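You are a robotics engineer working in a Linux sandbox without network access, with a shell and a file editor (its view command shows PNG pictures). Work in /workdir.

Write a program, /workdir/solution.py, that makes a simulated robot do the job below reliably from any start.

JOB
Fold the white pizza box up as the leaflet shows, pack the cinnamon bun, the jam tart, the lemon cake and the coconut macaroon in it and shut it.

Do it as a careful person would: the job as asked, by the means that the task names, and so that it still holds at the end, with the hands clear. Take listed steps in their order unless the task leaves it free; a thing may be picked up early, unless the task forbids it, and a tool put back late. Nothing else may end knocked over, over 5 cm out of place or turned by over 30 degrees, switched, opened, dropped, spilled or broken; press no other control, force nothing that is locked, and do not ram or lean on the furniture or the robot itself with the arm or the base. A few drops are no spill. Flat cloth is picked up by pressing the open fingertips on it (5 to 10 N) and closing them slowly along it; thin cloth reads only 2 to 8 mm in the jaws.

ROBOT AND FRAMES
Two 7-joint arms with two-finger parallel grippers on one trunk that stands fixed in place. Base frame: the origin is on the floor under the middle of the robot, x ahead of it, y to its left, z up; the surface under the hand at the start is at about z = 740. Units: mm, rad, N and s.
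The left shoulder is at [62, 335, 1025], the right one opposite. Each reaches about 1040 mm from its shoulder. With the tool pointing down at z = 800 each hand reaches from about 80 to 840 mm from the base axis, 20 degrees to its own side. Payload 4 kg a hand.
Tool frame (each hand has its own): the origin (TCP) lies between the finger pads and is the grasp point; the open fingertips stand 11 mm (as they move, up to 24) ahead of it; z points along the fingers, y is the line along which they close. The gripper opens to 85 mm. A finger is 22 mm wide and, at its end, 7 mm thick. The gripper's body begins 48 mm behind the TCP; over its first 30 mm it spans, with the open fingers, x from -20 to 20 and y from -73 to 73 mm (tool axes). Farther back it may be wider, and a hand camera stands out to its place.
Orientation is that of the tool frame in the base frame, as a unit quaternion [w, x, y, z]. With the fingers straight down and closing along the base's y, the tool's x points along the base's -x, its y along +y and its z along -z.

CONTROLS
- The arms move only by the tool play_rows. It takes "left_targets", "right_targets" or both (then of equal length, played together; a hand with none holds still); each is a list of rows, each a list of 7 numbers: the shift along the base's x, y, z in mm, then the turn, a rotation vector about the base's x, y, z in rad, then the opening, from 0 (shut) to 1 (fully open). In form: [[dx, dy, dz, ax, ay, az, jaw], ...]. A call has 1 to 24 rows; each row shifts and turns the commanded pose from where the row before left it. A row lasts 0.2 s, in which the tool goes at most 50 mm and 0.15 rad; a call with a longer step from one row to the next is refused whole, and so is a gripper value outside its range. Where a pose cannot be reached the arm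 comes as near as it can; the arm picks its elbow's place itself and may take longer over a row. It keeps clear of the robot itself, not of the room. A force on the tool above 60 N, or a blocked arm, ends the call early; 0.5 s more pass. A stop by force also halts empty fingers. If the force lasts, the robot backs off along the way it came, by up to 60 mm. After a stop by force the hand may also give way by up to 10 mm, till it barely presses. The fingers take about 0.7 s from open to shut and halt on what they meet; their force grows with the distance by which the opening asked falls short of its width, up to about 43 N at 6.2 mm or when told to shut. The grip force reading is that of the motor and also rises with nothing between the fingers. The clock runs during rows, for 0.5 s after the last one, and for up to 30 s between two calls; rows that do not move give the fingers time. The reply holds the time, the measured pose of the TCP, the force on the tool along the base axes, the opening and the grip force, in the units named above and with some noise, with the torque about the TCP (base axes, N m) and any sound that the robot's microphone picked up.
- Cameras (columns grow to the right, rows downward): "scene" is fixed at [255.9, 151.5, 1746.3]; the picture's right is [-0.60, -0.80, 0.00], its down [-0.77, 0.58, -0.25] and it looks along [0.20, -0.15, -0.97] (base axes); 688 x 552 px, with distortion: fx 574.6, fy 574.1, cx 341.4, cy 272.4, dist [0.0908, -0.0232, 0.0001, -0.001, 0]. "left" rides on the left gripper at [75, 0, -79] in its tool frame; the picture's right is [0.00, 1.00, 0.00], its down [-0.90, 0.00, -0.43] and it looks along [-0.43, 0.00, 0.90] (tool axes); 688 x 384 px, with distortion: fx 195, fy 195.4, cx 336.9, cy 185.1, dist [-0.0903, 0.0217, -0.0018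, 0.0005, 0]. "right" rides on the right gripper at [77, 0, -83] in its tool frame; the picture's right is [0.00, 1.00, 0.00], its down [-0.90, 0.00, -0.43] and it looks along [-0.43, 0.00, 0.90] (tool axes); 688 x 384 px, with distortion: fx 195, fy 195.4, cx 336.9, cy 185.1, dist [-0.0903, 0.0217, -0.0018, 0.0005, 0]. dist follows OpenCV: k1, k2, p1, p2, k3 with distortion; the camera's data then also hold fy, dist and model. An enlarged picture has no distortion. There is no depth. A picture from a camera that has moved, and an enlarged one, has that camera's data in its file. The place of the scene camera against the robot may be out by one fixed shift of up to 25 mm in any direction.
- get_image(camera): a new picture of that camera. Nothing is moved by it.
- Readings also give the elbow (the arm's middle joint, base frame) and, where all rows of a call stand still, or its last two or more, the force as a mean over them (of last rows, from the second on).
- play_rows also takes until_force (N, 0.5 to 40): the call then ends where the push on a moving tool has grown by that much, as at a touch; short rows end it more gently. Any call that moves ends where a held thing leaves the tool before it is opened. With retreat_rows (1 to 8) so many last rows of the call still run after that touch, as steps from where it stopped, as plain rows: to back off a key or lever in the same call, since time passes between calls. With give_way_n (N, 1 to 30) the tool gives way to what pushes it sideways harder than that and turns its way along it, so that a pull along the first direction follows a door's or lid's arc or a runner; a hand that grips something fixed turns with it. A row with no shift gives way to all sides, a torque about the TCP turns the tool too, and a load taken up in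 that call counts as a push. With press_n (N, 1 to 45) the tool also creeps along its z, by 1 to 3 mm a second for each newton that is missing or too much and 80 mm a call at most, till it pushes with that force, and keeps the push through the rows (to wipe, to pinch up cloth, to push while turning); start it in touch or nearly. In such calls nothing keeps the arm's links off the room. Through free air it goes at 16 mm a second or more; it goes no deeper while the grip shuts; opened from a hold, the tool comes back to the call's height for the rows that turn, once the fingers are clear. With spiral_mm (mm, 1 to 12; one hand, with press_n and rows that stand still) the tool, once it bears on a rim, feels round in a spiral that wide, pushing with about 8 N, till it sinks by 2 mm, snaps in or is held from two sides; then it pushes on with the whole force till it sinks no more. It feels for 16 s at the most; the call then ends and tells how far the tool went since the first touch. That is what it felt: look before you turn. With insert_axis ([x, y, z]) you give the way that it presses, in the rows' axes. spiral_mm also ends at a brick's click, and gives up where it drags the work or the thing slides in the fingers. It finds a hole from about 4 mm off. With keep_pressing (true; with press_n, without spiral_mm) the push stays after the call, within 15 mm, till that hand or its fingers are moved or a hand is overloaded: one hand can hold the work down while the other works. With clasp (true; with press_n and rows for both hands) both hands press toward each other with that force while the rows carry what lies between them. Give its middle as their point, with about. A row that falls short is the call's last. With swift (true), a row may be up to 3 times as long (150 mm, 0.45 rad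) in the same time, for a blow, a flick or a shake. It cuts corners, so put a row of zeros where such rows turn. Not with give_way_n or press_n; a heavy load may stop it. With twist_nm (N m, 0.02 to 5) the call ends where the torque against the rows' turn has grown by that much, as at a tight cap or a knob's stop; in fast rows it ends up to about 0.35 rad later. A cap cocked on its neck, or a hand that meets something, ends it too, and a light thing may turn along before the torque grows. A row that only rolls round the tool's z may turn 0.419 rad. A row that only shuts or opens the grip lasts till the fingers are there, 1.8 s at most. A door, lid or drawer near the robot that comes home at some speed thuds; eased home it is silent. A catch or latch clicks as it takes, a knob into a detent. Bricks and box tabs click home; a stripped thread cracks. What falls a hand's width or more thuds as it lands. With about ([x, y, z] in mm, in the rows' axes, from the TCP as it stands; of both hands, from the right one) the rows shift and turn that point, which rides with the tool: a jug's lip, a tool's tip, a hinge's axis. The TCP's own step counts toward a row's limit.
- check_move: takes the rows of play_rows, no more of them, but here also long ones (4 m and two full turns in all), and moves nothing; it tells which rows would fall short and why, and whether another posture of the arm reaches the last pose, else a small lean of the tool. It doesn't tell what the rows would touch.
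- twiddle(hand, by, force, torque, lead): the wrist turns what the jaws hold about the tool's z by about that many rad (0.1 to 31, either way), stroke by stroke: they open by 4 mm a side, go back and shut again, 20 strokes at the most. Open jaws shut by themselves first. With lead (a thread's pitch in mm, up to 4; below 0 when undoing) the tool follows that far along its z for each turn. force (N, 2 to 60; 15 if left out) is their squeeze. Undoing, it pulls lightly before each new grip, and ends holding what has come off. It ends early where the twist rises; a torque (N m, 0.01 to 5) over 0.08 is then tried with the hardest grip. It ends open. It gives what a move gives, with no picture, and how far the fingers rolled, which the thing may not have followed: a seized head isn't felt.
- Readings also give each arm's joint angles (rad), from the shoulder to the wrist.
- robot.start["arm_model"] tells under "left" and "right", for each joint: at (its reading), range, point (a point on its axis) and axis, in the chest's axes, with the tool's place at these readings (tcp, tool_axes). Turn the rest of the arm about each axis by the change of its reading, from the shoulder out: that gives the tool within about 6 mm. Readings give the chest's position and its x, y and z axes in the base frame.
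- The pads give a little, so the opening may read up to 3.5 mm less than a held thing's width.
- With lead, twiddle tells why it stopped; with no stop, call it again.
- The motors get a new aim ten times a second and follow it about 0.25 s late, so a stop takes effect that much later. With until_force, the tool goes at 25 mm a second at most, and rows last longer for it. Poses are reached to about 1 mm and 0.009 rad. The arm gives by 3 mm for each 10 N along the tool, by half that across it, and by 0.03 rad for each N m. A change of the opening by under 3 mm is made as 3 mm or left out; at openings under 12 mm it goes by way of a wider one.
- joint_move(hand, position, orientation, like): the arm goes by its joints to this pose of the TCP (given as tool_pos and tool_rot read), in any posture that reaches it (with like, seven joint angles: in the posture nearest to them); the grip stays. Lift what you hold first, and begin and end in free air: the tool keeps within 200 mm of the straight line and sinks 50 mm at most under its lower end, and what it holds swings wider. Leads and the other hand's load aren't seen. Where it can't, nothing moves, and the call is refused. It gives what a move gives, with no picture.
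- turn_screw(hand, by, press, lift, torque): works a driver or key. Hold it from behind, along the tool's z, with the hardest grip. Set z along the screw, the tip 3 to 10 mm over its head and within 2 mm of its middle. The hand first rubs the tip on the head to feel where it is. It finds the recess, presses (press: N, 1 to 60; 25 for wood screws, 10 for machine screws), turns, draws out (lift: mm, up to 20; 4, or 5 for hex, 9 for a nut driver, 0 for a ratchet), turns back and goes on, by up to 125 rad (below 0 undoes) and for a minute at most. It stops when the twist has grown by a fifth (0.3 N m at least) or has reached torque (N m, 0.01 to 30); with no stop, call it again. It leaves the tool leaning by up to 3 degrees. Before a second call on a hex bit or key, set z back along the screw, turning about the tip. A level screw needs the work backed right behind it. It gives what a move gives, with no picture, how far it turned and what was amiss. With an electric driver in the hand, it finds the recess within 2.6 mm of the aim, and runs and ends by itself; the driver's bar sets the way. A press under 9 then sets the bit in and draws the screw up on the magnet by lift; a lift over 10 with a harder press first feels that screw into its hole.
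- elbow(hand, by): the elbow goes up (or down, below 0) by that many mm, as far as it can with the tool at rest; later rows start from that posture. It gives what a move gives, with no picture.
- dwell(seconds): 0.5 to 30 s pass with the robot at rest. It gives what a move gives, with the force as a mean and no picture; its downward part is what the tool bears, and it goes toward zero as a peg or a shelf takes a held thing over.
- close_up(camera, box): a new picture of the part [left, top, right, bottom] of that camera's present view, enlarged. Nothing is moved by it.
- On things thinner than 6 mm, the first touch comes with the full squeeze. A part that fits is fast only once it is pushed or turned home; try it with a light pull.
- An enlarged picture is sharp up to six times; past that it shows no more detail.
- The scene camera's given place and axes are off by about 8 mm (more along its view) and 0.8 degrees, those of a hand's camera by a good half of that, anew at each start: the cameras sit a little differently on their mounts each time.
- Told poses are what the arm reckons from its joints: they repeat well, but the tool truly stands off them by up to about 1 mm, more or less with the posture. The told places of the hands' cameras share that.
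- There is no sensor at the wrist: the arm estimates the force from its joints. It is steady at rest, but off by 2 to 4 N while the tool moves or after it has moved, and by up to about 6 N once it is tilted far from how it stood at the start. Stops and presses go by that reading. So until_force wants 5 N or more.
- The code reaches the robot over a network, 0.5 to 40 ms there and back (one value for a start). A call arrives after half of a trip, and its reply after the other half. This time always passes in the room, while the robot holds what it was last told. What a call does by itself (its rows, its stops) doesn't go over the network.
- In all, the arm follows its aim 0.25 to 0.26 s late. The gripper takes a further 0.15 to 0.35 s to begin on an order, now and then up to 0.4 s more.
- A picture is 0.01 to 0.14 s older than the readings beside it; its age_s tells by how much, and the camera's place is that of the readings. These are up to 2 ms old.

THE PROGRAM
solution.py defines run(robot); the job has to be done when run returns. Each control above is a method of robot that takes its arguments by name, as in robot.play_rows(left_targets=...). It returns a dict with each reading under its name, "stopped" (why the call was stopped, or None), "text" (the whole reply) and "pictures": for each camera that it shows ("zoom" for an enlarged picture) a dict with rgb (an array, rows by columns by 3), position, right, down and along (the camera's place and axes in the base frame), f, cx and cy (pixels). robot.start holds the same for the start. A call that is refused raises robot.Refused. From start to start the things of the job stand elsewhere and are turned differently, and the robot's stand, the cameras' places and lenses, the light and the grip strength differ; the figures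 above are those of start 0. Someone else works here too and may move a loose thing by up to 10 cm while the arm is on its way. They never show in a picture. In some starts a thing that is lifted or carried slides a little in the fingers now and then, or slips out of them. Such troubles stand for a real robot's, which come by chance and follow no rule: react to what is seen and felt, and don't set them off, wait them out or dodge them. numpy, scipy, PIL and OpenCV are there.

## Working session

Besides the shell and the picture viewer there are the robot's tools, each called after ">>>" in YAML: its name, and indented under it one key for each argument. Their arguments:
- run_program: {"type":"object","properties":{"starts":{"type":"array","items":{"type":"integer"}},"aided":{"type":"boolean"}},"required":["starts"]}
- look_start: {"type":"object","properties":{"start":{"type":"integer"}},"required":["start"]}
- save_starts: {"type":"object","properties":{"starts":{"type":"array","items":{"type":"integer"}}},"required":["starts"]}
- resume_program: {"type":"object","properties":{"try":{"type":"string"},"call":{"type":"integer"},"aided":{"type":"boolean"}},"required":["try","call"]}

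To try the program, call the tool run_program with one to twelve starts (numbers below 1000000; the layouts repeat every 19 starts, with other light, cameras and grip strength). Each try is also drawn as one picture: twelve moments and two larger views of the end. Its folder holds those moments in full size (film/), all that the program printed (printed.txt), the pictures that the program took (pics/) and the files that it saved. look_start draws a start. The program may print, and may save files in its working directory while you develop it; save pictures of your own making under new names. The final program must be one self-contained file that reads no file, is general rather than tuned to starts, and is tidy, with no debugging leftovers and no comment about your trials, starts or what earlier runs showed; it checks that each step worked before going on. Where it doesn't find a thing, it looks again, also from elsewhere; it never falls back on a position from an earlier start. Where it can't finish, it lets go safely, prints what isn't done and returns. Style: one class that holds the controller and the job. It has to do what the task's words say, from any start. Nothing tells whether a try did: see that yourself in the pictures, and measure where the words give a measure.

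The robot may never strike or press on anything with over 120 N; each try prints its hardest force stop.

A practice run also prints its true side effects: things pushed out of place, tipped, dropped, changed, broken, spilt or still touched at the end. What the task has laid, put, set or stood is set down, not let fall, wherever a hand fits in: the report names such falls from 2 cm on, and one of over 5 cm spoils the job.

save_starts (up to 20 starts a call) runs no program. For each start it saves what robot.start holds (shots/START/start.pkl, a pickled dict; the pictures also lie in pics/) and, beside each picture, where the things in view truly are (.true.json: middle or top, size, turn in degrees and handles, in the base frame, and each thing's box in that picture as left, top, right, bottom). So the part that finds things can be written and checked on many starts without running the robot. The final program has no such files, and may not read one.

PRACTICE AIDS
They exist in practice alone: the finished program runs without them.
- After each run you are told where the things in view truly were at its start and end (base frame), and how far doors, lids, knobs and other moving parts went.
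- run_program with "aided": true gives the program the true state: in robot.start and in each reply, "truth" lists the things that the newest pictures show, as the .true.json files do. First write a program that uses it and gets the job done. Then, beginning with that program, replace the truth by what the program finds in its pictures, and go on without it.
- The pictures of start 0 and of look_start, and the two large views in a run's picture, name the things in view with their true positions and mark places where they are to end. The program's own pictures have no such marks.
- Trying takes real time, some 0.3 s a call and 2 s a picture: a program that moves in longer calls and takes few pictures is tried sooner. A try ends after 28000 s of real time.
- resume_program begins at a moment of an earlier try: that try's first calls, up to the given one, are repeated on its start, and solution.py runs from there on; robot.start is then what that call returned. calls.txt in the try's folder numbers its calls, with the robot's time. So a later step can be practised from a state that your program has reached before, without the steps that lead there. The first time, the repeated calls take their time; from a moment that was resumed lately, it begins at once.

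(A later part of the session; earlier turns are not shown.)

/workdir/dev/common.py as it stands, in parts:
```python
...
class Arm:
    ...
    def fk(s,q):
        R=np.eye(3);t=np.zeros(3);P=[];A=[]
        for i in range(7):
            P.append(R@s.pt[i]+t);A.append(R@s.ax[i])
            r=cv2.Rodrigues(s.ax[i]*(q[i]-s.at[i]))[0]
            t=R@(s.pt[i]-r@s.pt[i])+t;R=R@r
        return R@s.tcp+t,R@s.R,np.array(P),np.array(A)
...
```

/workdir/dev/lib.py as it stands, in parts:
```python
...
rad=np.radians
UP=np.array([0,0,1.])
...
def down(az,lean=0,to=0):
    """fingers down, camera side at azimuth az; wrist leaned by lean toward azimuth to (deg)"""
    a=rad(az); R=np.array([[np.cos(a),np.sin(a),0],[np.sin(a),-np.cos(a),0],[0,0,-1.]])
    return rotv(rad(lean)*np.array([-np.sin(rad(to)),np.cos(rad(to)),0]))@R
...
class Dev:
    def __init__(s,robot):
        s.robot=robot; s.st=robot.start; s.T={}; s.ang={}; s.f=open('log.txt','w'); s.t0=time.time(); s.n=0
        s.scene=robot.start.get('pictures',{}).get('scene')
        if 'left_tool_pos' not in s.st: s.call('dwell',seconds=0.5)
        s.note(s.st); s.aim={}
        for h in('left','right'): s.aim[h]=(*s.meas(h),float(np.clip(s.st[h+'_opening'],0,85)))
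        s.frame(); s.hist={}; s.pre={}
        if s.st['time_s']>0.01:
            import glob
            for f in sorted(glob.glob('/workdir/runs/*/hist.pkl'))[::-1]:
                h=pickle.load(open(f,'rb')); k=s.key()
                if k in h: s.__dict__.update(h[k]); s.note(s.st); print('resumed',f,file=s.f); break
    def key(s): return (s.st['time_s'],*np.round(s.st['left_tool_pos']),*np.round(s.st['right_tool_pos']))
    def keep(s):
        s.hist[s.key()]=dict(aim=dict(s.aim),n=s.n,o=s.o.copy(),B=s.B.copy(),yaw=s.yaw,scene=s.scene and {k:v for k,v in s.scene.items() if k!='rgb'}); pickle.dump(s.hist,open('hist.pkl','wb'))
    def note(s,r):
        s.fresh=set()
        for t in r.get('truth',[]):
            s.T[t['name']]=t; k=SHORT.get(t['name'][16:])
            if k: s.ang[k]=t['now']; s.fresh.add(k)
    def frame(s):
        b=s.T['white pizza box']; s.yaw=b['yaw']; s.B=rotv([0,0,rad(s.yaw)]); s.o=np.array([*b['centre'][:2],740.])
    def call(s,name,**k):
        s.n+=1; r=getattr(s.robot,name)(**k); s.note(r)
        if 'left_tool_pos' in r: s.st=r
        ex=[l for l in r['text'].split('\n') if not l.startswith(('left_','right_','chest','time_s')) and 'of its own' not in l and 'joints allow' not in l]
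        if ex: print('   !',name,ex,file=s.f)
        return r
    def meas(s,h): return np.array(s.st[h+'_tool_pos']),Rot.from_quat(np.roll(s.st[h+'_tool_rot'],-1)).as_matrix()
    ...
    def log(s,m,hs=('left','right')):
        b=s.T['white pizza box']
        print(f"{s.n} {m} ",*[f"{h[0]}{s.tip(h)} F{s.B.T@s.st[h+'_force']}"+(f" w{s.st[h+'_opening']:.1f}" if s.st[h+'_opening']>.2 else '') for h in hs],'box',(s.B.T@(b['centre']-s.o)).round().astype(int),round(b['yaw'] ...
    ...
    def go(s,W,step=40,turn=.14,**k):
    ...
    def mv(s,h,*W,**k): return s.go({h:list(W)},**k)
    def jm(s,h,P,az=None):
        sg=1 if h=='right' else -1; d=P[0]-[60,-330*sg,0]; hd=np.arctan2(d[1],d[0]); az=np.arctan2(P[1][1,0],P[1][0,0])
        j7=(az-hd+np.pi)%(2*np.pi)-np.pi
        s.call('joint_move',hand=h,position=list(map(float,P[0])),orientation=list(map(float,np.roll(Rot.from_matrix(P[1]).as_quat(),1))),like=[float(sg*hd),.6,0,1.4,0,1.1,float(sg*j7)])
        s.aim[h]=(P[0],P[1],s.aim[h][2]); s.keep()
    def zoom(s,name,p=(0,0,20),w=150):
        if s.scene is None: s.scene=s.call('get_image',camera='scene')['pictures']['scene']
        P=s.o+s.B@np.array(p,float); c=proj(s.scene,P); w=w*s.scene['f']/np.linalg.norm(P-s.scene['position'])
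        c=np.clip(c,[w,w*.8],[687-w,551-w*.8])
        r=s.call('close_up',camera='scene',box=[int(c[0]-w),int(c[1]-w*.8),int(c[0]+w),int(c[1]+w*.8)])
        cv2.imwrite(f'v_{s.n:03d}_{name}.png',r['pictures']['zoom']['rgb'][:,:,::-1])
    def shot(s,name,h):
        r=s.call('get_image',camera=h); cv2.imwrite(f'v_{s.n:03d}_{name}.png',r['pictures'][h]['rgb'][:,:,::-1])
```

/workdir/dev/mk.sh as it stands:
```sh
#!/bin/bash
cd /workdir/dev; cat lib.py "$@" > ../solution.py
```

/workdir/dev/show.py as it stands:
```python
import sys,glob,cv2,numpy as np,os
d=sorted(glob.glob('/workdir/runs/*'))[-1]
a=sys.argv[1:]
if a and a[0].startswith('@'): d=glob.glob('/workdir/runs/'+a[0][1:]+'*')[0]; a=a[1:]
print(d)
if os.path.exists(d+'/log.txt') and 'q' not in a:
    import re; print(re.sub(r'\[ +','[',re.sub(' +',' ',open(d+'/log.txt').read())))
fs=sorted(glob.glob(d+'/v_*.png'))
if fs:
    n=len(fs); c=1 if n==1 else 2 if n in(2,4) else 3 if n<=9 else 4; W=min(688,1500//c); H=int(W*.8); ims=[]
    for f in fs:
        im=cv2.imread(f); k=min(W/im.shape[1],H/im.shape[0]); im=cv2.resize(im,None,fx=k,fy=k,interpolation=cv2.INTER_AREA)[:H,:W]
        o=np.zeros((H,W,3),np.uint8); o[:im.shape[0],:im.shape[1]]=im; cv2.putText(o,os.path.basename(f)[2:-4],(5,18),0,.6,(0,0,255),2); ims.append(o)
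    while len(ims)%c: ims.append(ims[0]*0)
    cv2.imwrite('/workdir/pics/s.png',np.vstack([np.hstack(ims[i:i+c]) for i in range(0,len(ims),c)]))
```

```bash
python3 /workdir/dev/show.py
```

```text
/workdir/runs/010_start10
resumed /workdir/runs/008_start10/hist.pkl
5 press l[-47.3 -23.6 3.2] F[5.1 -16.3 39.2] r[143.2 -0.2 10.4] F[-1.4 2.7 -0.3] box [-2 4 1] 0 0 
8 side push l[-46.2 -25.6 3.2] F[2.7 -12.5 37.7] r[97.6 10.3 3.1] F[11.9 1.9 7.4] w51.1 box [-2 1 1] 0 0 
9 F a4 1.1 0.0 r[96.4 11.2 3.9] F[9.9 3.7 0.1] w50.8 box [-2 3 1] 0 0 RS1
10 F a8 4.2 0.0 r[96.3 11.3 6.9] F[10. 4.3 -0.8] w50.8 box [-3 3 1] 0 0 RS4
11 F a11 6.0 0.0 r[95.8 11.6 8.4] F[9.8 3.7 -1.8] w50.8 box [-3 3 1] 0 0 RS6
12 F a14 8.2 0.0 r[95.6 11.5 10.3] F[9.2 3.3 -3.6] w50.8 box [-3 3 1] 0 0 RS8
13 F a17 10.7 0.0 r[95.2 11.7 12.4] F[9.5 3.1 -3.5] w50.8 box [-3 3 1] 0 0 RS11
14 F a20 12.7 0.0 r[94.5 11.8 13.8] F[10.3 5. -3.5] w50.8 box [-3 3 1] 0 0 RS13
15 F a25 16.0 0.0 r[93.6 12. 16.6] F[11.3 4.5 -2.2] w50.8 box [-3 3 1] 0 0 RS16
16 F a30 19.6 0.0 r[92.4 12. 19.6] F[11.2 5.1 -0.2] w51.1 box [-3 3 1] 0 0 RS20
17 F a40 26.9 0.0 r[89.6 12. 25.1] F[12.9 5.2 3. ] w51.1 box [-4 3 1] 0 0 RS27
18 F a50 34.0 0.0 r[86.3 12.2 30.1] F[13.3 4.6 5.5] w51.5 box [-4 3 1] 0 0 RS34
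20 rel r[116.4 10.6 54.5] F[-1.2 1.8 0.3] w49.7 box [-4 3 1] 0 0 RS12
23 ear push l[-44.3 -26.7 3.1] F[0.4 -12.9 37.6] r[97.7 108. 3.9] F[1.3 13.6 2.5] w50.8 box [0 0 1] 0 0 RS8
24 F a5 8.6 4.4 r[98.5 107. 8.7] F[1.1 11.1 -0.7] w50.8 box [1 0 1] -1 0 RS9 RBE4
25 F a10 8.6 8.7 r[97.9 106.3 13.2] F[-1.1 10.1 0.2] w50.8 box [1 0 1] -1 0 RS9 RBE9
26 F a15 8.6 13.6 r[97.8 105.1 17.7] F[-0.3 9.5 2. ] w50.8 box [1 0 1] -1 0 RS9 RBE14
27 F a20 8.7 17.8 r[97.7 103.9 21.7] F[0.1 9.5 2.3] w50.8 box [1 0 1] -1 0 RS9 RBE18
28 F a30 7.4 27.6 r[97.3 100.1 30.1] F[-0.3 9.1 2.5] w50.8 box [2 0 1] -1 0 RS7 RBE28
29 F a45 5.9 42.2 r[97.1 91.9 40.3] F[0.1 8. 5. ] w50.8 box [2 -1 1] -1 0 RS6 RBE42
30 F a60 8.2 60.9 r[97.8 78.1 46. ] F[-0.4 1.4 0.7] w49.7 box [2 0 1] -1 0 RS8 RBE61
32 rel r[97.4 124.7 54.7] F[-1.3 1.6 0.6] w49.7 box [2 0 1] -1 0 RS10 RBE27
```

```bash
cd /workdir/dev; cat > e1.py <<'E'
def run(robot):
    s=Dev(robot); H,F='left','right'
    R=down(90,8,0);w=50;r=49.3-14
    s.mv(F,*[s.P((76.5+r*np.cos(rad(a)),10,.9+r*np.sin(rad(a))),R,w,(0,w/2,0)) for a,r in((55,38),(62,42),(68,46))],step=5); s.log('up',[F])
    s.mv(F,s.P((150,10,65),R,w,(0,25,0))); s.log('rel',[F]); s.frame()
    R=down(0)
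    P=lambda x,z:s.P((x,10,z),R,0,(-11,0,0))
    def A(a,r=38): a=rad(a); return P(76.5+r*np.cos(a)+1.5*np.sin(a),1.5+r*np.sin(a)-1.5*np.cos(a))
    s.mv(F,P(135,65),P(135,15)); s.mv(F,P(105,20),step=10)
    for top in (90,90,110,125,140,155,170):
        path=[A(a) for a in np.linspace(90,top,1+(top-90)//10)]
        s.mv(F,*path,step=10); s.log(f'to {top}',[F])
        if top==110:
            s.mv(F,*path[::-1],P(120,25),step=15); s.log('   rel',[])
            s.mv(F,*path,step=10); s.call('dwell',seconds=10)
        s.mv(F,*path[::-1],P(120,25),step=15); s.log('   rel',[])
        if top in(125,170): s.call('dwell',seconds=10); s.log('   wait',[])
    s.zoom('end',(70,0,20),150)
E
./mk.sh e1.py
```

```text
(no output)
```

>>> resume_program:
  try: "010_start10"
  call: 18
  aided: true

```text
start 10: the program ran to its end; ended at 112 s after 25 calls; force stops 0; side effects: cake box is still touched; picture: runs/011_start10/film.png
truly, at the start (base frame, mm): white pizza box middle [452.0, -223.0, 741.0], turned -167.0 degrees; cinnamon bun middle [360.0, 138.0, 759.0], turned -54.0 degrees; white pizza box inside top [452.0, -224.0, 743.0], turned -167.0 degrees; jam tart middle [410.0, 70.0, 759.0], turned 26.0 degrees; lemon cake middle [428.0, 187.0, 760.0], turned 106.0 degrees; coconut macaroon middle [477.0, 120.0, 761.0], turned -174.0 degrees; white pizza box left side middle [551.0, -200.0, 741.0], turned to -0.0 degrees (shut 90.0, open 0.0); white pizza box left front ear middle [526.0, -95.0, 741.0], turned to -0.0 degrees (shut 90.0, open 0.0); white pizza box front wall middle [428.0, -119.0, 741.0], turned to -0.0 degrees (shut 90.0, open 0.0); white pizza box wall top middle [422.0, -92.0, 741.0], turned to -0.0 degrees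 (shut 90.0, open 0.0); white pizza box inner wall middle [416.0, -65.0, 741.0], turned to 0.0 degrees (shut 90.0, open 0.0); white pizza box left back ear middle [574.0, -303.0, 741.0], turned to 0.0 degrees (shut 90.0, open 0.0); white pizza box back wall middle [476.0, -326.0, 741.0], turned to -0.0 degrees (shut 90.0, open 0.0); pizza box leaflet middle [764.0, -247.0, 873.0], turned -89.0 degrees; small cake board middle [419.0, 129.0, 744.0], turned 126.0 degrees; white pizza box right side middle [353.0, -245.0, 741.0], turned to -0.0 degrees (shut 90.0, open 0.0)
truly, at the end (base frame, mm): white pizza box middle [463.0, -231.0, 741.0], turned -167.0 degrees; cinnamon bun middle [360.0, 138.0, 759.0], turned -54.0 degrees; white pizza box inside top [463.0, -232.0, 743.0], turned -167.0 degrees; jam tart middle [410.0, 70.0, 759.0], turned 26.0 degrees; lemon cake middle [428.0, 187.0, 760.0], turned 106.0 degrees; coconut macaroon middle [477.0, 120.0, 761.0], turned -174.0 degrees; white pizza box right side middle [385.0, -249.0, 766.0], turned to 82.2 degrees (shut 90.0, open 0.0); white pizza box left side middle [561.0, -208.0, 742.0], turned to 0.1 degrees (shut 90.0, open 0.0); white pizza box front wall middle [439.0, -127.0, 742.0], turned to 0.0 degrees (shut 90.0, open 0.0); white pizza box left front ear middle [537.0, -103.0, 742.0], turned to 0.0 degrees (shut 90.0, open 0.0); white pizza box right back ear middle [391.0, -350.0, 763.0], turned to -37.3 degrees (shut 90.0, open 0.0); white pizza box right front ear middle [345.0, -154.0, 763.0], turned to -36.5 degrees (shut 90.0, open 0.0); white pizza box wall top middle [433.0, -100.0, 742.0], turned to -0.0 degrees (shut 90.0, open 0.0); white pizza box inner wall middle [426.0, -73.0,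 742.0], turned to -0.0 degrees (shut 90.0, open 0.0); white pizza box back wall middle [487.0, -334.0, 742.0], turned to 0.1 degrees (shut 90.0, open 0.0); white pizza box left back ear middle [585.0, -311.0, 742.0], turned to 0.1 degrees (shut 90.0, open 0.0)
truly, parts that move: white pizza box left side turns from 90 (shut) to 0 (open) degrees: -0 at the start, -0 to 0.1 on the way, 0.1 at the end; white pizza box left front ear turns from 90 (shut) to 0 (open) degrees: -0 at the start, -0 to -0 on the way, 0 at the end; white pizza box front wall turns from 90 (shut) to 0 (open) degrees: -0 at the start, -0 to -0 on the way, 0 at the end; white pizza box wall top turns from 90 (shut) to 0 (open) degrees: -0 at the start, -0 to -0 on the way, -0 at the end; white pizza box inner wall turns from 90 (shut) to 0 (open) degrees: 0 at the start, 0 to 0 on the way, -0 at the end; white pizza box left back ear turns from 90 (shut) to 0 (open) degrees: 0 at the start, 0 to 0.1 on the way, 0.1 at the end; white pizza box back wall turns from 90 (shut) to 0 (open) degrees: -0 at the start, -0 to 0.1 on the way, 0.1 at the end; white pizza box right side turns from 90 (shut) to 0 (open) degrees: -0 at the start, -0 to 161.2 on the way, 82.2 at the end
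```

```bash
python3 /workdir/dev/show.py
```

```text
/workdir/runs/011_start10
1 up r[62.3 9.8 51.2] F[8.5 4.6 12.3] w50.8 box [-2 0 1] 0 0 RS73
2 rel r[114.3 7.8 70. ] F[-0.8 3.7 -0.7] w49.7 box [-2 0 1] 0 0 RS34
5 to 90 r[82.1 8.4 39.7] F[3.2 2.6 -0.8] box [0 1 1] 0 0 RS100
6 rel box [0 1 1] 0 0 RS49
7 to 90 r[79.4 8. 39.6] F[1.9 0.7 0.2] box [-1 1 1] 0 0 RS103
8 rel box [-1 1 1] 0 0 RS52
9 to 110 r[66.7 8. 38.7] F[2.4 3. 1.2] box [-1 1 1] 0 0 RS121
10 rel box [-1 1 1] 0 0 RS60
13 rel box [-1 1 1] 0 0 RS71
14 to 125 r[56.2 7.6 35.5] F[0.5 2.1 0.9] box [-1 1 1] 0 0 RS134
15 rel box [-1 1 1] 0 0 RS74
16 wait box [-1 2 1] 0 0 RS74
17 to 140 r[51.6 7.3 30.8] F[8.2 -0.6 6.6] box [-1 2 1] 0 0 RS142 RFE-12 RBE-12
18 rel box [-1 2 1] 0 0 RS78 RFE-3 RBE-3
19 to 155 r[48.1 7.2 26.6] F[9.8 1. 17.6] box [-1 2 1] 0 0 RS148 RFE-29 RBE-29
20 rel box [-1 2 1] 0 0 RS82 RFE-19 RBE-19
21 to 170 r[42.9 7.1 17.3] F[10.1 3.2 18. ] box [-1 2 1] 0 0 RS161 RFE-78 RBE-78
22 rel box [0 3 1] 0 0 RS82 RFE-37 RBE-37
23 wait box [0 3 1] 0 0 RS82 RFE-36 RBE-37
 ! get_image ['taken']
```

```bash
cd /workdir/dev; python3 - <<'E'
t=open('lib.py').read()
a=t.index("            import glob"); b=t.index("    def keep(s)")
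t=t[:a]+"""            import glob
            h=pickle.load(open(glob.glob(f'/workdir/runs/{RES[0]}*/hist.pkl')[0],'rb')); s.__dict__.update(h[RES[1]]); s.note(s.st)
    def key(s): return s.n
"""+t[b:]
t=t.replace(" and 'joints allow' not in l]"," and 'joints allow' not in l and l!='taken']")
open('lib.py','w').write(t)
E
cat > e1.py <<'E'
RES=('010',18)
def run(robot):
    s=Dev(robot); H,F='left','right'
    R=down(90,8,0);w=50;r=49.3-14
    s.mv(F,*[s.P((76.5+r*np.cos(rad(a)),10,.9+r*np.sin(rad(a))),R,w,(0,w/2,0)) for a,r in((55,38),(62,42),(68,46))],step=5); s.log('up',[F])
    s.mv(F,s.P((150,10,65),R,w,(0,25,0))); s.log('rel',[F]); s.frame()
    R=down(0)
    P=lambda x,z:s.P((x,10,z),R,0,(-11,0,0))
    def A(a,r=38): a=rad(a); return P(76.5+r*np.cos(a)+1.5*np.sin(a),1.5+r*np.sin(a)-1.5*np.cos(a))
    s.mv(F,P(135,65),P(135,12)); s.mv(F,P(105,20),step=10)
    top=132
    for t in (0,3,6,12,24):
        path=[A(a) for a in np.linspace(90,top,4)]
        s.mv(F,*path,step=15); s.log(f'to {top}',[F])
        if t: s.call('dwell',seconds=t)
        s.mv(F,*path[::-1],P(110,30),step=20); s.log(f'   rel {t}',[])
    s.call('dwell',seconds=20); s.log('   wait',[])
    s.frame()
    # front ear
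    S=rad(s.ang['RS']); 
    def E(a,r=45,h=30):
        a=rad(a); up=np.array([np.cos(S),0,np.sin(S)]); inw=np.array([-np.sin(S),0,np.cos(S)]); f=np.array([0,1,0])
        u=f*np.cos(a)+inw*np.sin(a); n=f*np.sin(a)-inw*np.cos(a)
        p=np.array([76.5,78.2,1.5])+up*h+u*r+n*(1.5+11)
        return s.P((p[0],p[1],p[2]-10),R)
    s.mv(F,P(120,25),E(-20))
    for top,t in ((90,0),(120,0),(150,0),(150,5),(160,10)):
        path=[E(a) for a in np.linspace(0,top,8)]
        s.mv(F,*path,step=20); s.log(f'to {top}',[F])
        if t: s.call('dwell',seconds=t)
        s.mv(F,*path[::-1],step=20); s.log(f'   rel {t}',[])
    s.zoom('end',(70,40,20),120)
E
./mk.sh e1.py
```

```text
(no output)
```

>>> resume_program:
  try: "010_start10"
  call: 18
  aided: true

```text
start 10: the program crashed; ended at 40 s after 0 calls; force stops 0; side effects: cake box is still touched; cake box right side is still touched; picture: runs/012_start10/film.png
truly, at the start (base frame, mm): white pizza box middle [452.0, -223.0, 741.0], turned -167.0 degrees; cinnamon bun middle [360.0, 138.0, 759.0], turned -54.0 degrees; white pizza box inside top [452.0, -224.0, 743.0], turned -167.0 degrees; jam tart middle [410.0, 70.0, 759.0], turned 26.0 degrees; lemon cake middle [428.0, 187.0, 760.0], turned 106.0 degrees; coconut macaroon middle [477.0, 120.0, 761.0], turned -174.0 degrees; white pizza box left side middle [551.0, -200.0, 741.0], turned to -0.0 degrees (shut 90.0, open 0.0); white pizza box left front ear middle [526.0, -95.0, 741.0], turned to -0.0 degrees (shut 90.0, open 0.0); white pizza box front wall middle [428.0, -119.0, 741.0], turned to -0.0 degrees (shut 90.0, open 0.0); white pizza box wall top middle [422.0, -92.0, 741.0], turned to -0.0 degrees (shut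 90.0, open 0.0); white pizza box inner wall middle [416.0, -65.0, 741.0], turned to 0.0 degrees (shut 90.0, open 0.0); white pizza box left back ear middle [574.0, -303.0, 741.0], turned to 0.0 degrees (shut 90.0, open 0.0); white pizza box back wall middle [476.0, -326.0, 741.0], turned to -0.0 degrees (shut 90.0, open 0.0); pizza box leaflet middle [764.0, -247.0, 873.0], turned -89.0 degrees; small cake board middle [419.0, 129.0, 744.0], turned 126.0 degrees; white pizza box right side middle [353.0, -245.0, 741.0], turned to -0.0 degrees (shut 90.0, open 0.0)
truly, at the end (base frame, mm): white pizza box middle [460.0, -228.0, 741.0], turned -167.0 degrees; white pizza box inside top [460.0, -230.0, 743.0], turned -167.0 degrees; lemon cake middle [428.0, 187.0, 760.0], turned 106.0 degrees; coconut macaroon middle [477.0, 120.0, 761.0], turned -174.0 degrees; white pizza box right side middle [365.0, -250.0, 755.0], turned to 34.0 degrees (shut 90.0, open 0.0); white pizza box left side middle [558.0, -206.0, 742.0], turned to 0.0 degrees (shut 90.0, open 0.0); white pizza box front wall middle [436.0, -125.0, 742.0], turned to 0.0 degrees (shut 90.0, open 0.0); white pizza box left front ear middle [534.0, -101.0, 742.0], turned to 0.0 degrees (shut 90.0, open 0.0); white pizza box right back ear middle [389.0, -353.0, 755.0], turned to 0.0 degrees (shut 90.0, open 0.0); white pizza box wall top middle [430.0, -97.0, 742.0], turned to -0.0 degrees (shut 90.0, open 0.0); white pizza box right front ear middle [341.0, -145.0, 755.0], turned to 0.0 degrees (shut 90.0, open 0.0); white pizza box inner wall middle [424.0, -71.0, 742.0], turned to -0.0 degrees (shut 90.0, open 0.0); white pizza box back wall middle [484.0, -332.0, 741.0], turned to 0.0 degrees (shut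 90.0, open 0.0); white pizza box left back ear middle [582.0, -309.0, 742.0], turned to 0.0 degrees (shut 90.0, open 0.0); white pizza box right lid wing middle [418.0, -454.0, 742.0], turned to 0.0 degrees (shut 90.0, open 0.0); white pizza box lid middle [506.0, -430.0, 742.0], turned to -0.0 degrees (shut 90.0, open 0.0)
truly, parts that move: white pizza box left side turns from 90 (shut) to 0 (open) degrees: -0 at the start, -0 to -0 on the way, 0 at the end; white pizza box left front ear turns from 90 (shut) to 0 (open) degrees: -0 at the start, -0 to -0 on the way, 0 at the end; white pizza box front wall turns from 90 (shut) to 0 (open) degrees: -0 at the start, -0 to -0 on the way, 0 at the end; white pizza box wall top turns from 90 (shut) to 0 (open) degrees: -0 at the start, -0 to -0 on the way, -0 at the end; white pizza box inner wall turns from 90 (shut) to 0 (open) degrees: 0 at the start, 0 to 0 on the way, -0 at the end; white pizza box left back ear turns from 90 (shut) to 0 (open) degrees: 0 at the start, 0 to 0 on the way, 0 at the end; white pizza box back wall turns from 90 (shut) to 0 (open) degrees: -0 at the start, -0 to -0 on the way, 0 at the end; white pizza box right side turns from 90 (shut) to 0 (open) degrees: -0 at the start, -0 to 34 on the way, 34 at the end
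Traceback (most recent call last):
  File "solution.py", line 91, in run
    s=Dev(robot); H,F='left','right'
  File "solution.py", line 28, in __init__
    h=pickle.load(open(glob.glob(f'/workdir/runs/{RES[0]}*/hist.pkl')[0],'rb')); s.__dict__.update(h[RES[1]]); s.note(s.st)
                                                                                                   ~^^^^^^^^
KeyError: 18
```

```bash
python3 /workdir/dev/show.py
```

```text
/workdir/runs/012_start10
```

View /workdir/pics/s.png

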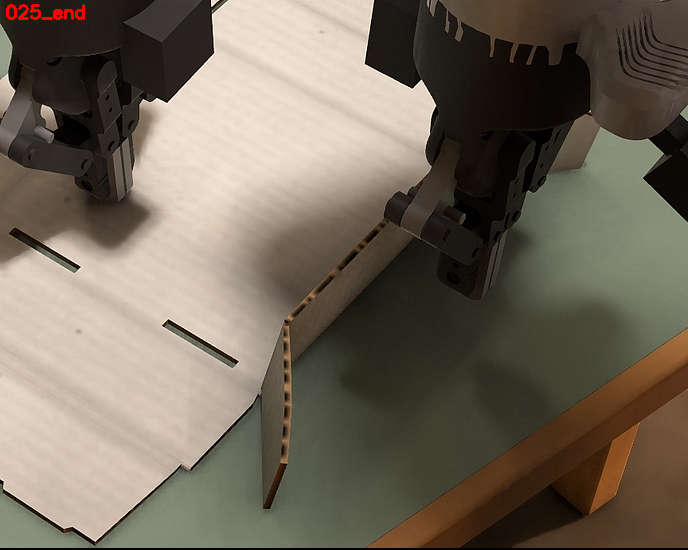

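```bash
cd /workdir/dev; sed -i "s/s.__dict__.update(h\[RES\[1\]\])/s.__dict__.update([v for v in h.values() if v['n']<=RES[1]][-1]); s.n=RES[1]/" lib.py; sed -i "s#^fs=sorted#if os.path.exists('/workdir/pics/s.png'): os.remove('/workdir/pics/s.png')\nfs=sorted#" show.py; ./mk.sh e1.py
```

```text
(no output)
```

>>> resume_program:
  try: "010_start10"
  call: 18
  aided: true

```text
start 10: the program ran to its end; ended at 170 s after 33 calls; force stops 0; side effects: cake box is still touched; picture: runs/013_start10/film.png
truly, at the start (base frame, mm): white pizza box middle [452.0, -223.0, 741.0], turned -167.0 degrees; cinnamon bun middle [360.0, 138.0, 759.0], turned -54.0 degrees; white pizza box inside top [452.0, -224.0, 743.0], turned -167.0 degrees; jam tart middle [410.0, 70.0, 759.0], turned 26.0 degrees; lemon cake middle [428.0, 187.0, 760.0], turned 106.0 degrees; coconut macaroon middle [477.0, 120.0, 761.0], turned -174.0 degrees; white pizza box left side middle [551.0, -200.0, 741.0], turned to -0.0 degrees (shut 90.0, open 0.0); white pizza box left front ear middle [526.0, -95.0, 741.0], turned to -0.0 degrees (shut 90.0, open 0.0); white pizza box front wall middle [428.0, -119.0, 741.0], turned to -0.0 degrees (shut 90.0, open 0.0); white pizza box wall top middle [422.0, -92.0, 741.0], turned to -0.0 degrees (shut 90.0, open 0.0); white pizza box inner wall middle [416.0, -65.0, 741.0], turned to 0.0 degrees (shut 90.0, open 0.0); white pizza box left back ear middle [574.0, -303.0, 741.0], turned to 0.0 degrees (shut 90.0, open 0.0); white pizza box back wall middle [476.0, -326.0, 741.0], turned to -0.0 degrees (shut 90.0, open 0.0); pizza box leaflet middle [764.0, -247.0, 873.0], turned -89.0 degrees; small cake board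 middle [419.0, 129.0, 744.0], turned 126.0 degrees; white pizza box right side middle [353.0, -245.0, 741.0], turned to -0.0 degrees (shut 90.0, open 0.0)
truly, at the end (base frame, mm): white pizza box middle [464.0, -231.0, 741.0], turned -167.0 degrees; white pizza box inside top [464.0, -233.0, 743.0], turned -167.0 degrees; jam tart middle [410.0, 70.0, 759.0], turned 26.0 degrees; lemon cake middle [428.0, 187.0, 760.0], turned 106.0 degrees; coconut macaroon middle [477.0, 120.0, 761.0], turned -174.0 degrees; white pizza box right back ear middle [422.0, -318.0, 774.0], turned to 95.7 degrees (shut 90.0, open 0.0); white pizza box left side middle [562.0, -209.0, 742.0], turned to 0.0 degrees (shut 90.0, open 0.0); white pizza box front wall middle [440.0, -128.0, 742.0], turned to 0.0 degrees (shut 90.0, open 0.0); white pizza box right lid wing middle [421.0, -457.0, 742.0], turned to 0.0 degrees (shut 90.0, open 0.0); white pizza box left front ear middle [539.0, -104.0, 742.0], turned to 0.0 degrees (shut 90.0, open 0.0); white pizza box back wall middle [487.0, -335.0, 741.0], turned to 0.0 degrees (shut 90.0, open 0.0); white pizza box wall top middle [434.0, -101.0, 742.0], turned to -0.0 degrees (shut 90.0, open 0.0); white pizza box right side middle [380.0, -250.0, 764.0], turned to 68.6 degrees (shut 90.0, open 0.0); white pizza box lid middle [509.0, -434.0, 742.0], turned to -0.0 degrees (shut 90.0, open 0.0); white pizza box inner wall middle [428.0, -74.0, 742.0], turned to -0.0 degrees (shut 90.0, open 0.0); white pizza box left back ear middle [585.0, -313.0, 742.0], turned to 0.1 degrees (shut 90.0, open 0.0)
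truly, parts that move: white pizza box left side turns from 90 (shut) to 0 (open) degrees: -0 at the start, -0 to -0 on the way, 0 at the end; white pizza box left front ear turns from 90 (shut) to 0 (open) degrees: -0 at the start, -0 to -0 on the way, 0 at the end; white pizza box front wall turns from 90 (shut) to 0 (open) degrees: -0 at the start, -0 to -0 on the way, 0 at the end; white pizza box wall top turns from 90 (shut) to 0 (open) degrees: -0 at the start, -0 to -0 on the way, -0 at the end; white pizza box inner wall turns from 90 (shut) to 0 (open) degrees: 0 at the start, 0 to 0 on the way, -0 at the end; white pizza box left back ear turns from 90 (shut) to 0 (open) degrees: 0 at the start, 0 to 0.1 on the way, 0.1 at the end; white pizza box back wall turns from 90 (shut) to 0 (open) degrees: -0 at the start, -0 to -0 on the way, 0 at the end; white pizza box right side turns from 90 (shut) to 0 (open) degrees: -0 at the start, -0 to 126.5 on the way, 68.6 at the end
```

```bash
python3 /workdir/dev/show.py
```

```text
/workdir/runs/013_start10
19 up r[68.9 9.4 46.9] F[0.4 0.9 -0.1] w49.7 box [-4 3 1] 0 0 RS20
20 rel r[125.4 9.9 68.7] F[-1.4 1.1 1. ] w49.7 box [-4 3 1] 0 0 RS20
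23 to 132 r[63.6 10. 32.2] F[2.2 0.7 4.9] box [-5 2 1] 0 0 RS124
24 rel 0 box [-5 2 1] 0 0 RS62
25 to 132 r[63.1 9.7 31.5] F[0.4 0.7 5.1] box [-5 2 1] 0 0 RS126
27 rel 3 box [-5 2 1] 0 0 RS72
28 to 132 r[63.1 9.7 31.5] F[3. 1.5 2.3] box [-5 2 1] 0 0 RS126
30 rel 6 box [-5 2 1] 0 0 RS74
31 to 132 r[62.8 9.8 31.6] F[1.9 2.6 4.3] box [-5 2 1] 0 0 RS126
33 rel 12 box [-3 3 1] 0 0 RS75
34 to 132 r[63.2 9.7 31.3] F[1.6 0.8 1.2] box [-3 3 1] 0 0 RS126
36 rel 24 box [-3 3 1] 0 0 RS75
37 wait box [-3 4 1] 0 0 RS75
39 to 90 r[40.7 90.7 32.5] F[-0.9 3. 1.5] box [0 0 1] 0 0 RS85 RBE92
40 rel 0 box [0 0 1] 0 0 RS75 RBE45
41 to 120 r[40.2 66.5 32.6] F[-1.3 3. 3.2] box [0 0 1] 0 0 RS74 RBE122
42 rel 0 box [0 0 1] 0 0 RS72 RBE61
43 to 150 r[52.4 45.5 28.7] F[-1. 2. 2.2] box [0 0 1] 0 0 RS71 RBE152
44 rel 0 box [0 0 1] 0 0 RS70 RBE77
45 to 150 r[52.6 45.7 28.8] F[-1.5 2.4 1.6] box [0 0 1] 0 0 RS70 RBE151
47 rel 5 box [0 0 1] 0 0 RS70 RBE88
48 to 160 r[57.7 40.6 28.1] F[-1.1 2.4 -1. ] box [0 0 1] 0 0 RS69 RBE159
50 rel 10 box [0 0 1] 0 0 RS69 RBE96
```

```bash
cd /workdir/dev; cat > e1.py <<'E'
def run(robot):
    s=Dev(robot); D=[]
    def rec(hs=('left','right')):
        for h in hs: D.append((h,s.aim[h],s.meas(h),s.st[h+'_force'],s.st[h+'_ft_torque'],s.st[h+'_joint angles']))
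    rng=np.random.default_rng(0)
    RL=down(180,0,0); RR=down(90)
    s.jm('right',s.P((20,400,150),RR)); s.jm('left',s.P((0,-215,150),RL))
    for pl,pr in (((0,-215),(20,400)),((-150,-260),(-140,130))):
        P=lambda d,e:{'left':[s.P(np.array([*pl,0])+d,RL)],'right':[s.P(np.array([*pr,0])+e,RR)]}
        s.go(P([0,0,60],[0,0,60])); s.go(P([0,0,5],[0,0,5])); rec()
        for d in ([0,0,-4],[0,0,-8],[0,0,-13],[4,0,-13],[-4,0,-13],[0,4,-13],[0,-4,-13],[0,0,-6],[0,0,5]):
            s.go(P(d,d),step=4); rec(); s.log(str(d))
        s.go(P([0,0,60],[0,0,60]))
    pickle.dump((D,robot.start['arm_model']),open('D.pkl','wb'))
    s.mv('right',s.P((0,30,60),down(180),85),s.P((0,30,8),down(180),85))
    s.mv('right',s.P((0,30,-1),down(180),85),step=4); s.log('on',['right'])
    s.mv('right',s.P((-20,70,-1),down(180),85),step=10); s.log('drag',['right'])
    s.mv('right',s.P((-20,70,-1),down(167),85),step=10,turn=.05); s.log('turn',['right'])
E
./mk.sh e1.py
```

```text
(no output)
```

>>> run_program:
  starts: [10]
  aided: true

```text
start 10: the program ran to its end; ended at 53 s after 30 calls; force stops 0; side effects: cake box is still touched; cake box back is still touched; picture: runs/014_start10/film.png
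truly, at the start (base frame, mm): white pizza box middle [452.0, -223.0, 741.0], turned -167.0 degrees; cinnamon bun middle [360.0, 138.0, 759.0], turned -54.0 degrees; white pizza box inside top [452.0, -224.0, 743.0], turned -167.0 degrees; jam tart middle [410.0, 70.0, 759.0], turned 26.0 degrees; lemon cake middle [428.0, 187.0, 760.0], turned 106.0 degrees; coconut macaroon middle [477.0, 120.0, 761.0], turned -174.0 degrees; white pizza box left side middle [551.0, -200.0, 741.0], turned to -0.0 degrees (shut 90.0, open 0.0); white pizza box left front ear middle [526.0, -95.0, 741.0], turned to -0.0 degrees (shut 90.0, open 0.0); white pizza box front wall middle [428.0, -119.0, 741.0], turned to -0.0 degrees (shut 90.0, open 0.0); white pizza box wall top middle [422.0, -92.0, 741.0], turned to -0.0 degrees (shut 90.0, open 0.0); white pizza box inner wall middle [416.0, -65.0, 741.0], turned to 0.0 degrees (shut 90.0, open 0.0); white pizza box left back ear middle [574.0, -303.0, 741.0], turned to 0.0 degrees (shut 90.0, open 0.0); white pizza box back wall middle [476.0, -326.0, 741.0], turned to -0.0 degrees (shut 90.0, open 0.0); pizza box leaflet middle [764.0, -247.0, 873.0], turned -89.0 degrees; small cake board middle [419.0, 129.0, 744.0], turned 126.0 degrees; white pizza box right side middle [353.0, -245.0, 741.0], turned to -0.0 degrees (shut 90.0, open 0.0)
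truly, at the end (base frame, mm): white pizza box middle [477.0, -248.0, 741.0], turned -168.0 degrees; cinnamon bun middle [360.0, 138.0, 759.0], turned -54.0 degrees; white pizza box inside top [477.0, -249.0, 743.0], turned -168.0 degrees; jam tart middle [410.0, 70.0, 759.0], turned 26.0 degrees; lemon cake middle [428.0, 187.0, 760.0], turned 106.0 degrees; coconut macaroon middle [477.0, 120.0, 761.0], turned -174.0 degrees; white pizza box back wall middle [499.0, -352.0, 741.0], turned to 0.0 degrees (shut 90.0, open 0.0); white pizza box left side middle [575.0, -226.0, 742.0], turned to 0.0 degrees (shut 90.0, open 0.0); white pizza box right side middle [378.0, -269.0, 742.0], turned to 0.0 degrees (shut 90.0, open 0.0); white pizza box left back ear middle [598.0, -330.0, 742.0], turned to 0.0 degrees (shut 90.0, open 0.0); white pizza box right back ear middle [400.0, -372.0, 742.0], turned to 0.0 degrees (shut 90.0, open 0.0); white pizza box front wall middle [454.0, -144.0, 742.0], turned to 0.0 degrees (shut 90.0, open 0.0); small cake board middle [419.0, 129.0, 744.0], turned 126.0 degrees; white pizza box lid middle [521.0, -450.0, 741.0], turned to -0.0 degrees (shut 90.0, open 0.0); white pizza box wall top middle [448.0, -117.0, 742.0], turned to -0.0 degrees (shut 90.0, open 0.0); white pizza box left front ear middle [552.0, -121.0, 742.0], turned to 0.0 degrees (shut 90.0, open 0.0)
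truly, parts that move: white pizza box left side turns from 90 (shut) to 0 (open) degrees: -0 at the start, -0 to -0 on the way, 0 at the end; white pizza box left front ear turns from 90 (shut) to 0 (open) degrees: -0 at the start, -0 to -0 on the way, 0 at the end; white pizza box front wall turns from 90 (shut) to 0 (open) degrees: -0 at the start, -0 to -0 on the way, 0 at the end; white pizza box wall top turns from 90 (shut) to 0 (open) degrees: -0 at the start, -0 to -0 on the way, -0 at the end; white pizza box inner wall turns from 90 (shut) to 0 (open) degrees: 0 at the start, 0 to 0 on the way, 0 at the end; white pizza box left back ear turns from 90 (shut) to 0 (open) degrees: 0 at the start, 0 to 0 on the way, 0 at the end; white pizza box back wall turns from 90 (shut) to 0 (open) degrees: -0 at the start, -0 to -0 on the way, 0 at the end; white pizza box right side turns from 90 (shut) to 0 (open) degrees: -0 at the start, -0 to -0 on the way, 0 at the end
```

```bash
cd /workdir/dev; python3 show.py; cat > fitc.py <<'E'
from common import *
from scipy.optimize import nnls
D,am=pickle.load(open(sorted(glob.glob('/workdir/runs/*/D.pkl'))[-1],'rb'))
A=[];b=[]
for h,aim,m,F,T,q in D:
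    arm=Arm(am[h]);p,R,P,ax=arm.fk(np.array(q));J=np.vstack([np.cross(ax,p-P).T/1000,ax.T])
    tau=J.T@np.r_[F,T]; d=np.r_[(m[0]-aim[0])/1000,Rot.from_matrix(m[1]@aim[1].T).as_rotvec()]
    w=np.array([1,1,1,.3,.3,.3])*1000
    A.append(J*tau*w[:,None]);b.append(d*w)
c,_=nnls(np.vstack(A),np.hstack(b));print(1/np.maximum(c,1e-6))
for a,bb in list(zip(A,b))[::3]: print(bb,a@c-bb)
E
python3 fitc.py
```

```text
/workdir/runs/014_start10
5 [0, 0, -4] l[0.6 -214.9 -0. ] F[0.9 -3.1 7.9] r[20.3 400. -0.4] F[1.1 -0.6 7.7] box [0 0 1] 0 0 
6 [0, 0, -8] l[0.6 -214.9 -0. ] F[2. -5.3 16. ] r[20.4 399.9 -0.4] F[2.6 -1.9 13.2] box [0 0 1] 0 0 
7 [0, 0, -13] l[0.6 -214.9 -0. ] F[3.3 -7.8 25.7] r[20.4 399.9 -0.4] F[4.7 -3.8 21.5] box [0 0 1] 0 0 
8 [4, 0, -13] l[0.5 -214.9 -0. ] F[-0.7 -6.8 24.8] r[20.3 399.9 -0.4] F[0.1 -4.2 21.7] box [0 0 1] 0 0 
9 [-4, 0, -13] l[0.6 -214.9 -0. ] F[9.9 -8.7 27.2] r[20.4 399.9 -0.4] F[10.4 -5.9 24.5] box [0 0 1] 0 0 
10 [0, 4, -13] l[0.5 -214.9 -0. ] F[4.5 -12.6 27.6] r[20.3 400. -0.4] F[6.2 -9.4 24.3] box [0 0 1] 0 0 
11 [0, -4, -13] l[0.5 -214.9 -0. ] F[3.8 -1.3 24.3] r[20.4 400. -0.4] F[4.6 1.4 21.4] box [0 0 1] 0 0 
12 [0, 0, -6] l[0.5 -214.9 -0. ] F[3. -3.4 13.2] r[20.4 399.9 -0.4] F[2.3 -1.8 11.4] box [0 0 1] 0 0 
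13 [0, 0, 5] l[-0.1 -215.3 5.3] F[-1. -0.7 -2.6] r[20.5 399.9 4.9] F[-1.5 0.9 0.5] box [0 0 1] 0 0 
17 [0, 0, -4] l[-150.1 -260. 0.1] F[1.6 -2.7 6.9] r[-140.1 130. -0.6] F[0.8 2.8 6.3] box [0 0 1] 0 0 
18 [0, 0, -8] l[-150.1 -260. -0. ] F[3.4 -4.5 13.7] r[-140.1 130. -0.6] F[2.5 2.6 11.3] box [0 0 1] 0 0 
19 [0, 0, -13] l[-150.1 -259.9 -0. ] F[5.5 -6.6 22.1] r[-140.1 130. -0.6] F[5.6 2.1 19.7] box [0 0 1] 0 0 
20 [4, 0, -13] l[-150.2 -259.9 -0. ] F[-0. -5.8 21.2] r[-140.1 130.1 -0.6] F[-0.1 3. 19.4] box [0 0 1] 0 0 
21 [-4, 0, -13] l[-150.1 -259.9 -0. ] F[10.3 -7.3 23.2] r[-140.1 130.1 -0.6] F[12.3 1.8 24.2] box [0 0 1] 0 0 
22 [0, 4, -13] l[-150.1 -259.9 -0. ] F[7. -11.7 23.6] r[-140.1 130.1 -0.6] F[7.6 -2.5 22.6] box [0 0 1] 0 0 
23 [0, -4, -13] l[-150.2 -259.9 -0. ] F[2.1 -1.6 20.8] r[-140.1 130.1 -0.6] F[7.3 6.6 22.2] box [0 0 1] 0 0 
24 [0, 0, -6] l[-150.2 -259.9 -0. ] F[0.6 -3.5 10.6] r[-140.2 130. -0.6] F[2.6 2.3 10.8] box [0 0 1] 0 0 
25 [0, 0, 5] l[-150. -259.8 5. ] F[-0.8 -0. -1.4] r[-140. 129.8 4.8] F[-0.9 3.3 -0.2] box [0 0 1] 0 0 
28 on r[-0.7 29.9 2.6] F[1.3 2. 9.6] w85.7 box [0 0 1] 0 0 
29 drag r[-20.7 67.8 2.4] F[0.3 -3. 8.1] w86.0 box [-18 29 1] -1 0 
30 turn r[-21.6 69.7 2.6] F[-1.9 0.8 7.4] w85.7 box [-19 30 1] -1 0 

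[1000000.       455.67     671.53 1000000.       369.55     139.88      74.9 ]
[-0.24 -0.49  0.18 -0.07  0.6  -0.75] [ 0.54  0.71 -0.39  0.18 -0.75  0.56]
[-0.39 -0.05  3.58  0.1  -0.84  1.23] [ 0.72 -0.2   0.62 -0.46  0.18 -1.33]
[-0.54 -0.19 12.98 -0.6  -0.07 -0.75] [ 1.03  0.57 -2.03  0.3  -1.24  0.6 ]
[ 3.3   0.85 12.58  0.76 -2.9   1.23] [ 0.46 -0.79  0.15 -1.92 -1.29 -1.34]
[-1.34  3.61 12.98  1.12  0.73 -0.75] [ 0.03  0.33 -2.34  1.81 -0.03  0.53]
[ 0.41 -3.95 12.58 -0.75 -0.94  1.23] [ 1.25  0.53 -0.18 -2.27 -2.06 -0.92]
[ 0.06  0.31  0.28 -0.07  0.6  -0.75] [-0.2   0.5  -1.61  0.8  -0.2  -0.01]
[ 0.24  0.07 -0.12  0.84  0.1   1.23] [ 0.86 -0.1   0.42 -0.78 -1.19 -2.31]
[ 0.13  0.02  7.98  0.    0.   -0.75] [ 0.06  0.51 -0.59  0.21 -0.73  0.81]
[ 0.04 -0.03 12.38  0.1  -0.84  1.23] [ 0.94 -1.09 -1.08 -0.51 -1.03 -0.58]
[-3.67 -0.98 12.98 -0.14  1.19 -0.75] [ 0.5   1.86 -1.55  1.16  0.65  0.86]
[-0.76  3.77 12.38  0.84  0.1   1.23] [ 0.14 -2.33  0.09  0.23 -0.56 -1.29]
[ 0.23 -0.08  5.98  0.    0.   -0.75] [ 0.92  0.63  0.04  0.02 -1.42  0.89]
[-0.06  0.07 -0.22  0.84  0.1   1.23] [ 0.47 -1.31  0.17 -1.46 -0.47 -1.71]
```

```bash
cd /workdir/dev; cat > ops.py <<'E'
def unit(az): return np.array([np.cos(rad(az)),np.sin(rad(az)),0])
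class Ops(Dev):
    def Pf(s,h,p,R,w=0,off=(0,0,0),f=(0,0,0)):
        P=s.P(p,R,w,off); f=s.B@np.array(f,float)
        e=P[0]-[60,335 if h=='left' else -335,0]; e[2]=0; e/=np.linalg.norm(e)
        d=.8*f*[1,1,0]+.22*f[2]*e+(.62*f[2]+.22*(f@e))*UP
        return (P[0]+d,P[1],P[2])
    def rise(s,h,z=110):
        p,R,w=s.aim[h]; p=p.copy(); p[2]=max(p[2],764+z); return (p,R,w)
    def hold(s,h,xy,R,f=30):
        s.mv(h,s.P((*xy,90),R),s.P((*xy,12),R))
        s.H=(h,(*xy,3+8*abs(R[2,0])+5.5*abs(R[2,1])),R); s.brace((0,0,-f))
    def brace(s,f):
        h,p,R=s.H; s.mv(h,s.Pf(h,p,R,f=f),step=6)
    def unhold(s):
        h,p,R=s.H; s.mv(h,s.Pf(h,p,R),s.P(np.array(p)+[0,0,5],R),s.P(np.array(p)+[0,0,100],R),step=30)
    def lift(s,h,hinge,az,L,cam,N,T,top,w=55,shrink=0):
        n=unit(az); R=down(cam,7,az); off=(0,w/2*np.sign(R[:,1]@n),0); hg=np.array([*hinge,0])
        P=lambda x,z,f=(0,0,0):s.Pf(h,hg+n*x+UP*z,R,w,off,f)
        s.mv(h,s.rise(h,80),P(L+7,80),P(L+7,8))
        s.brace(n*N*.45-UP*30)
        s.mv(h,P(L+7,.8,-2*UP),P(L,.8,-2*UP),P(L,.8,-2*UP-n*N),step=4); s.log('push')
        W=[]
        for a in rad(np.arange(5,top+1,5)):
            u=n*np.cos(a)+UP*np.sin(a); t=UP*np.cos(a)-n*np.sin(a); r=L-shrink*(a/rad(top))**2
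            W.append(P(r*np.cos(a),.8+r*np.sin(a),-N*u+T*min(1,a/.3)*t))
        s.mv(h,*W,step=7); s.log('lifted',[h])
        s.mv(h,P(L+12,L*np.sin(a)),step=15); s.log('rel',[])
        s.brace(n*2-UP*22)
    def bend(s,h,hinge,az,L,cam,top,t=6,w=55,lean=7,T=5):
        n=unit(az); hg=np.array([*hinge,1.5]); r=L-9
        def P(x,z,f=(0,0,0),lean=7,w=55):
            R=down(cam,lean,az); return s.Pf(h,hg+n*x+UP*z,R,w,(0,w/2*np.sign(R[:,1]@n),0),f)
        W=[P(L+10,3)]
        for a in rad([20,35,50,65,80]): W.append(P(L*np.cos(a)+1.5*np.sin(a),L*np.sin(a)-10,-n*T))
        for a in rad(np.linspace(90,top,6)):
            W.append(P(r*np.cos(a)+1.5*np.sin(a),r*np.sin(a)-1.5*np.cos(a),T*(UP*np.cos(a)-n*np.sin(a)),lean,w))
        s.mv(h,*W,step=12); s.log('bent',[h]); s.call('dwell',seconds=t)
        s.mv(h,*W[:-8:-1],P(L*.8,L+10),step=20); s.log('rel',[])
    def ear(s,h,sx,sy,cam,top=150,t=4):
        R=down(cam); hg=np.array([sx*77.5,sy*78.2,7]); 
        def E(a,r=40):
            a=rad(a); u=np.array([-sx*np.sin(a),sy*np.cos(a),0]); n=np.array([sx*np.cos(a),sy*np.sin(a),0])
            nx,ny=abs(n@R[:,0]),abs(n@R[:,1])
            return hg+u*r+n*(1.5+max(11*nx+5.5*ny,7*nx+12*ny))
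        s.mv(h,s.rise(h,75),s.P(E(-35)+70*UP,R),s.P(E(-35)+10*UP,R))
        W=[s.P(E(a),R) for a in np.linspace(-35,top,13)]
        s.mv(h,*W,step=20); s.log('ear',[]); s.call('dwell',seconds=t)
        s.mv(h,*W[:-8:-1],s.P(E(57)+70*UP,R),step=25); s.log('rel',[])
E
cat > e1.py <<'E'
def run(robot):
    s=Ops(robot); A,B='left','right'
    s.jm(B,s.P((100,120,180),down(90))); s.jm(A,s.P((0,-100,180),down(-90,12,-90)))
    s.hold(A,(0,-45),down(-90,14,-90)); s.log('hold')
    for sx in (1,-1):
        az=90-90*sx
        s.lift(B,(76.5*sx,45),az,49.3,90,14,4,40); s.frame()
        s.bend(B,(76.5*sx,45),az,49.3,90,140)
    s.zoom('sides')
    for sx in (-1,1): s.ear(B,sx,1,90)
    s.unhold(); s.mv(A,s.P((0,-120,100),down(-90)))
    s.frame(); s.hold(B,(0,50),down(90,18,90),15)
    for sx in (-1,1): s.ear(A,sx,-1,-90)
    s.zoom('ears'); s.shot('ears',A)
    print(s.st['left_joint angles'],s.st['right_joint angles'],file=s.f)
E
sed -i "s/s.hist\[s.key()\]=dict(/s.hist[s.key()]=dict(H=getattr(s,'H',None),/" lib.py; ./mk.sh ops.py e1.py
```

```text
(no output)
```

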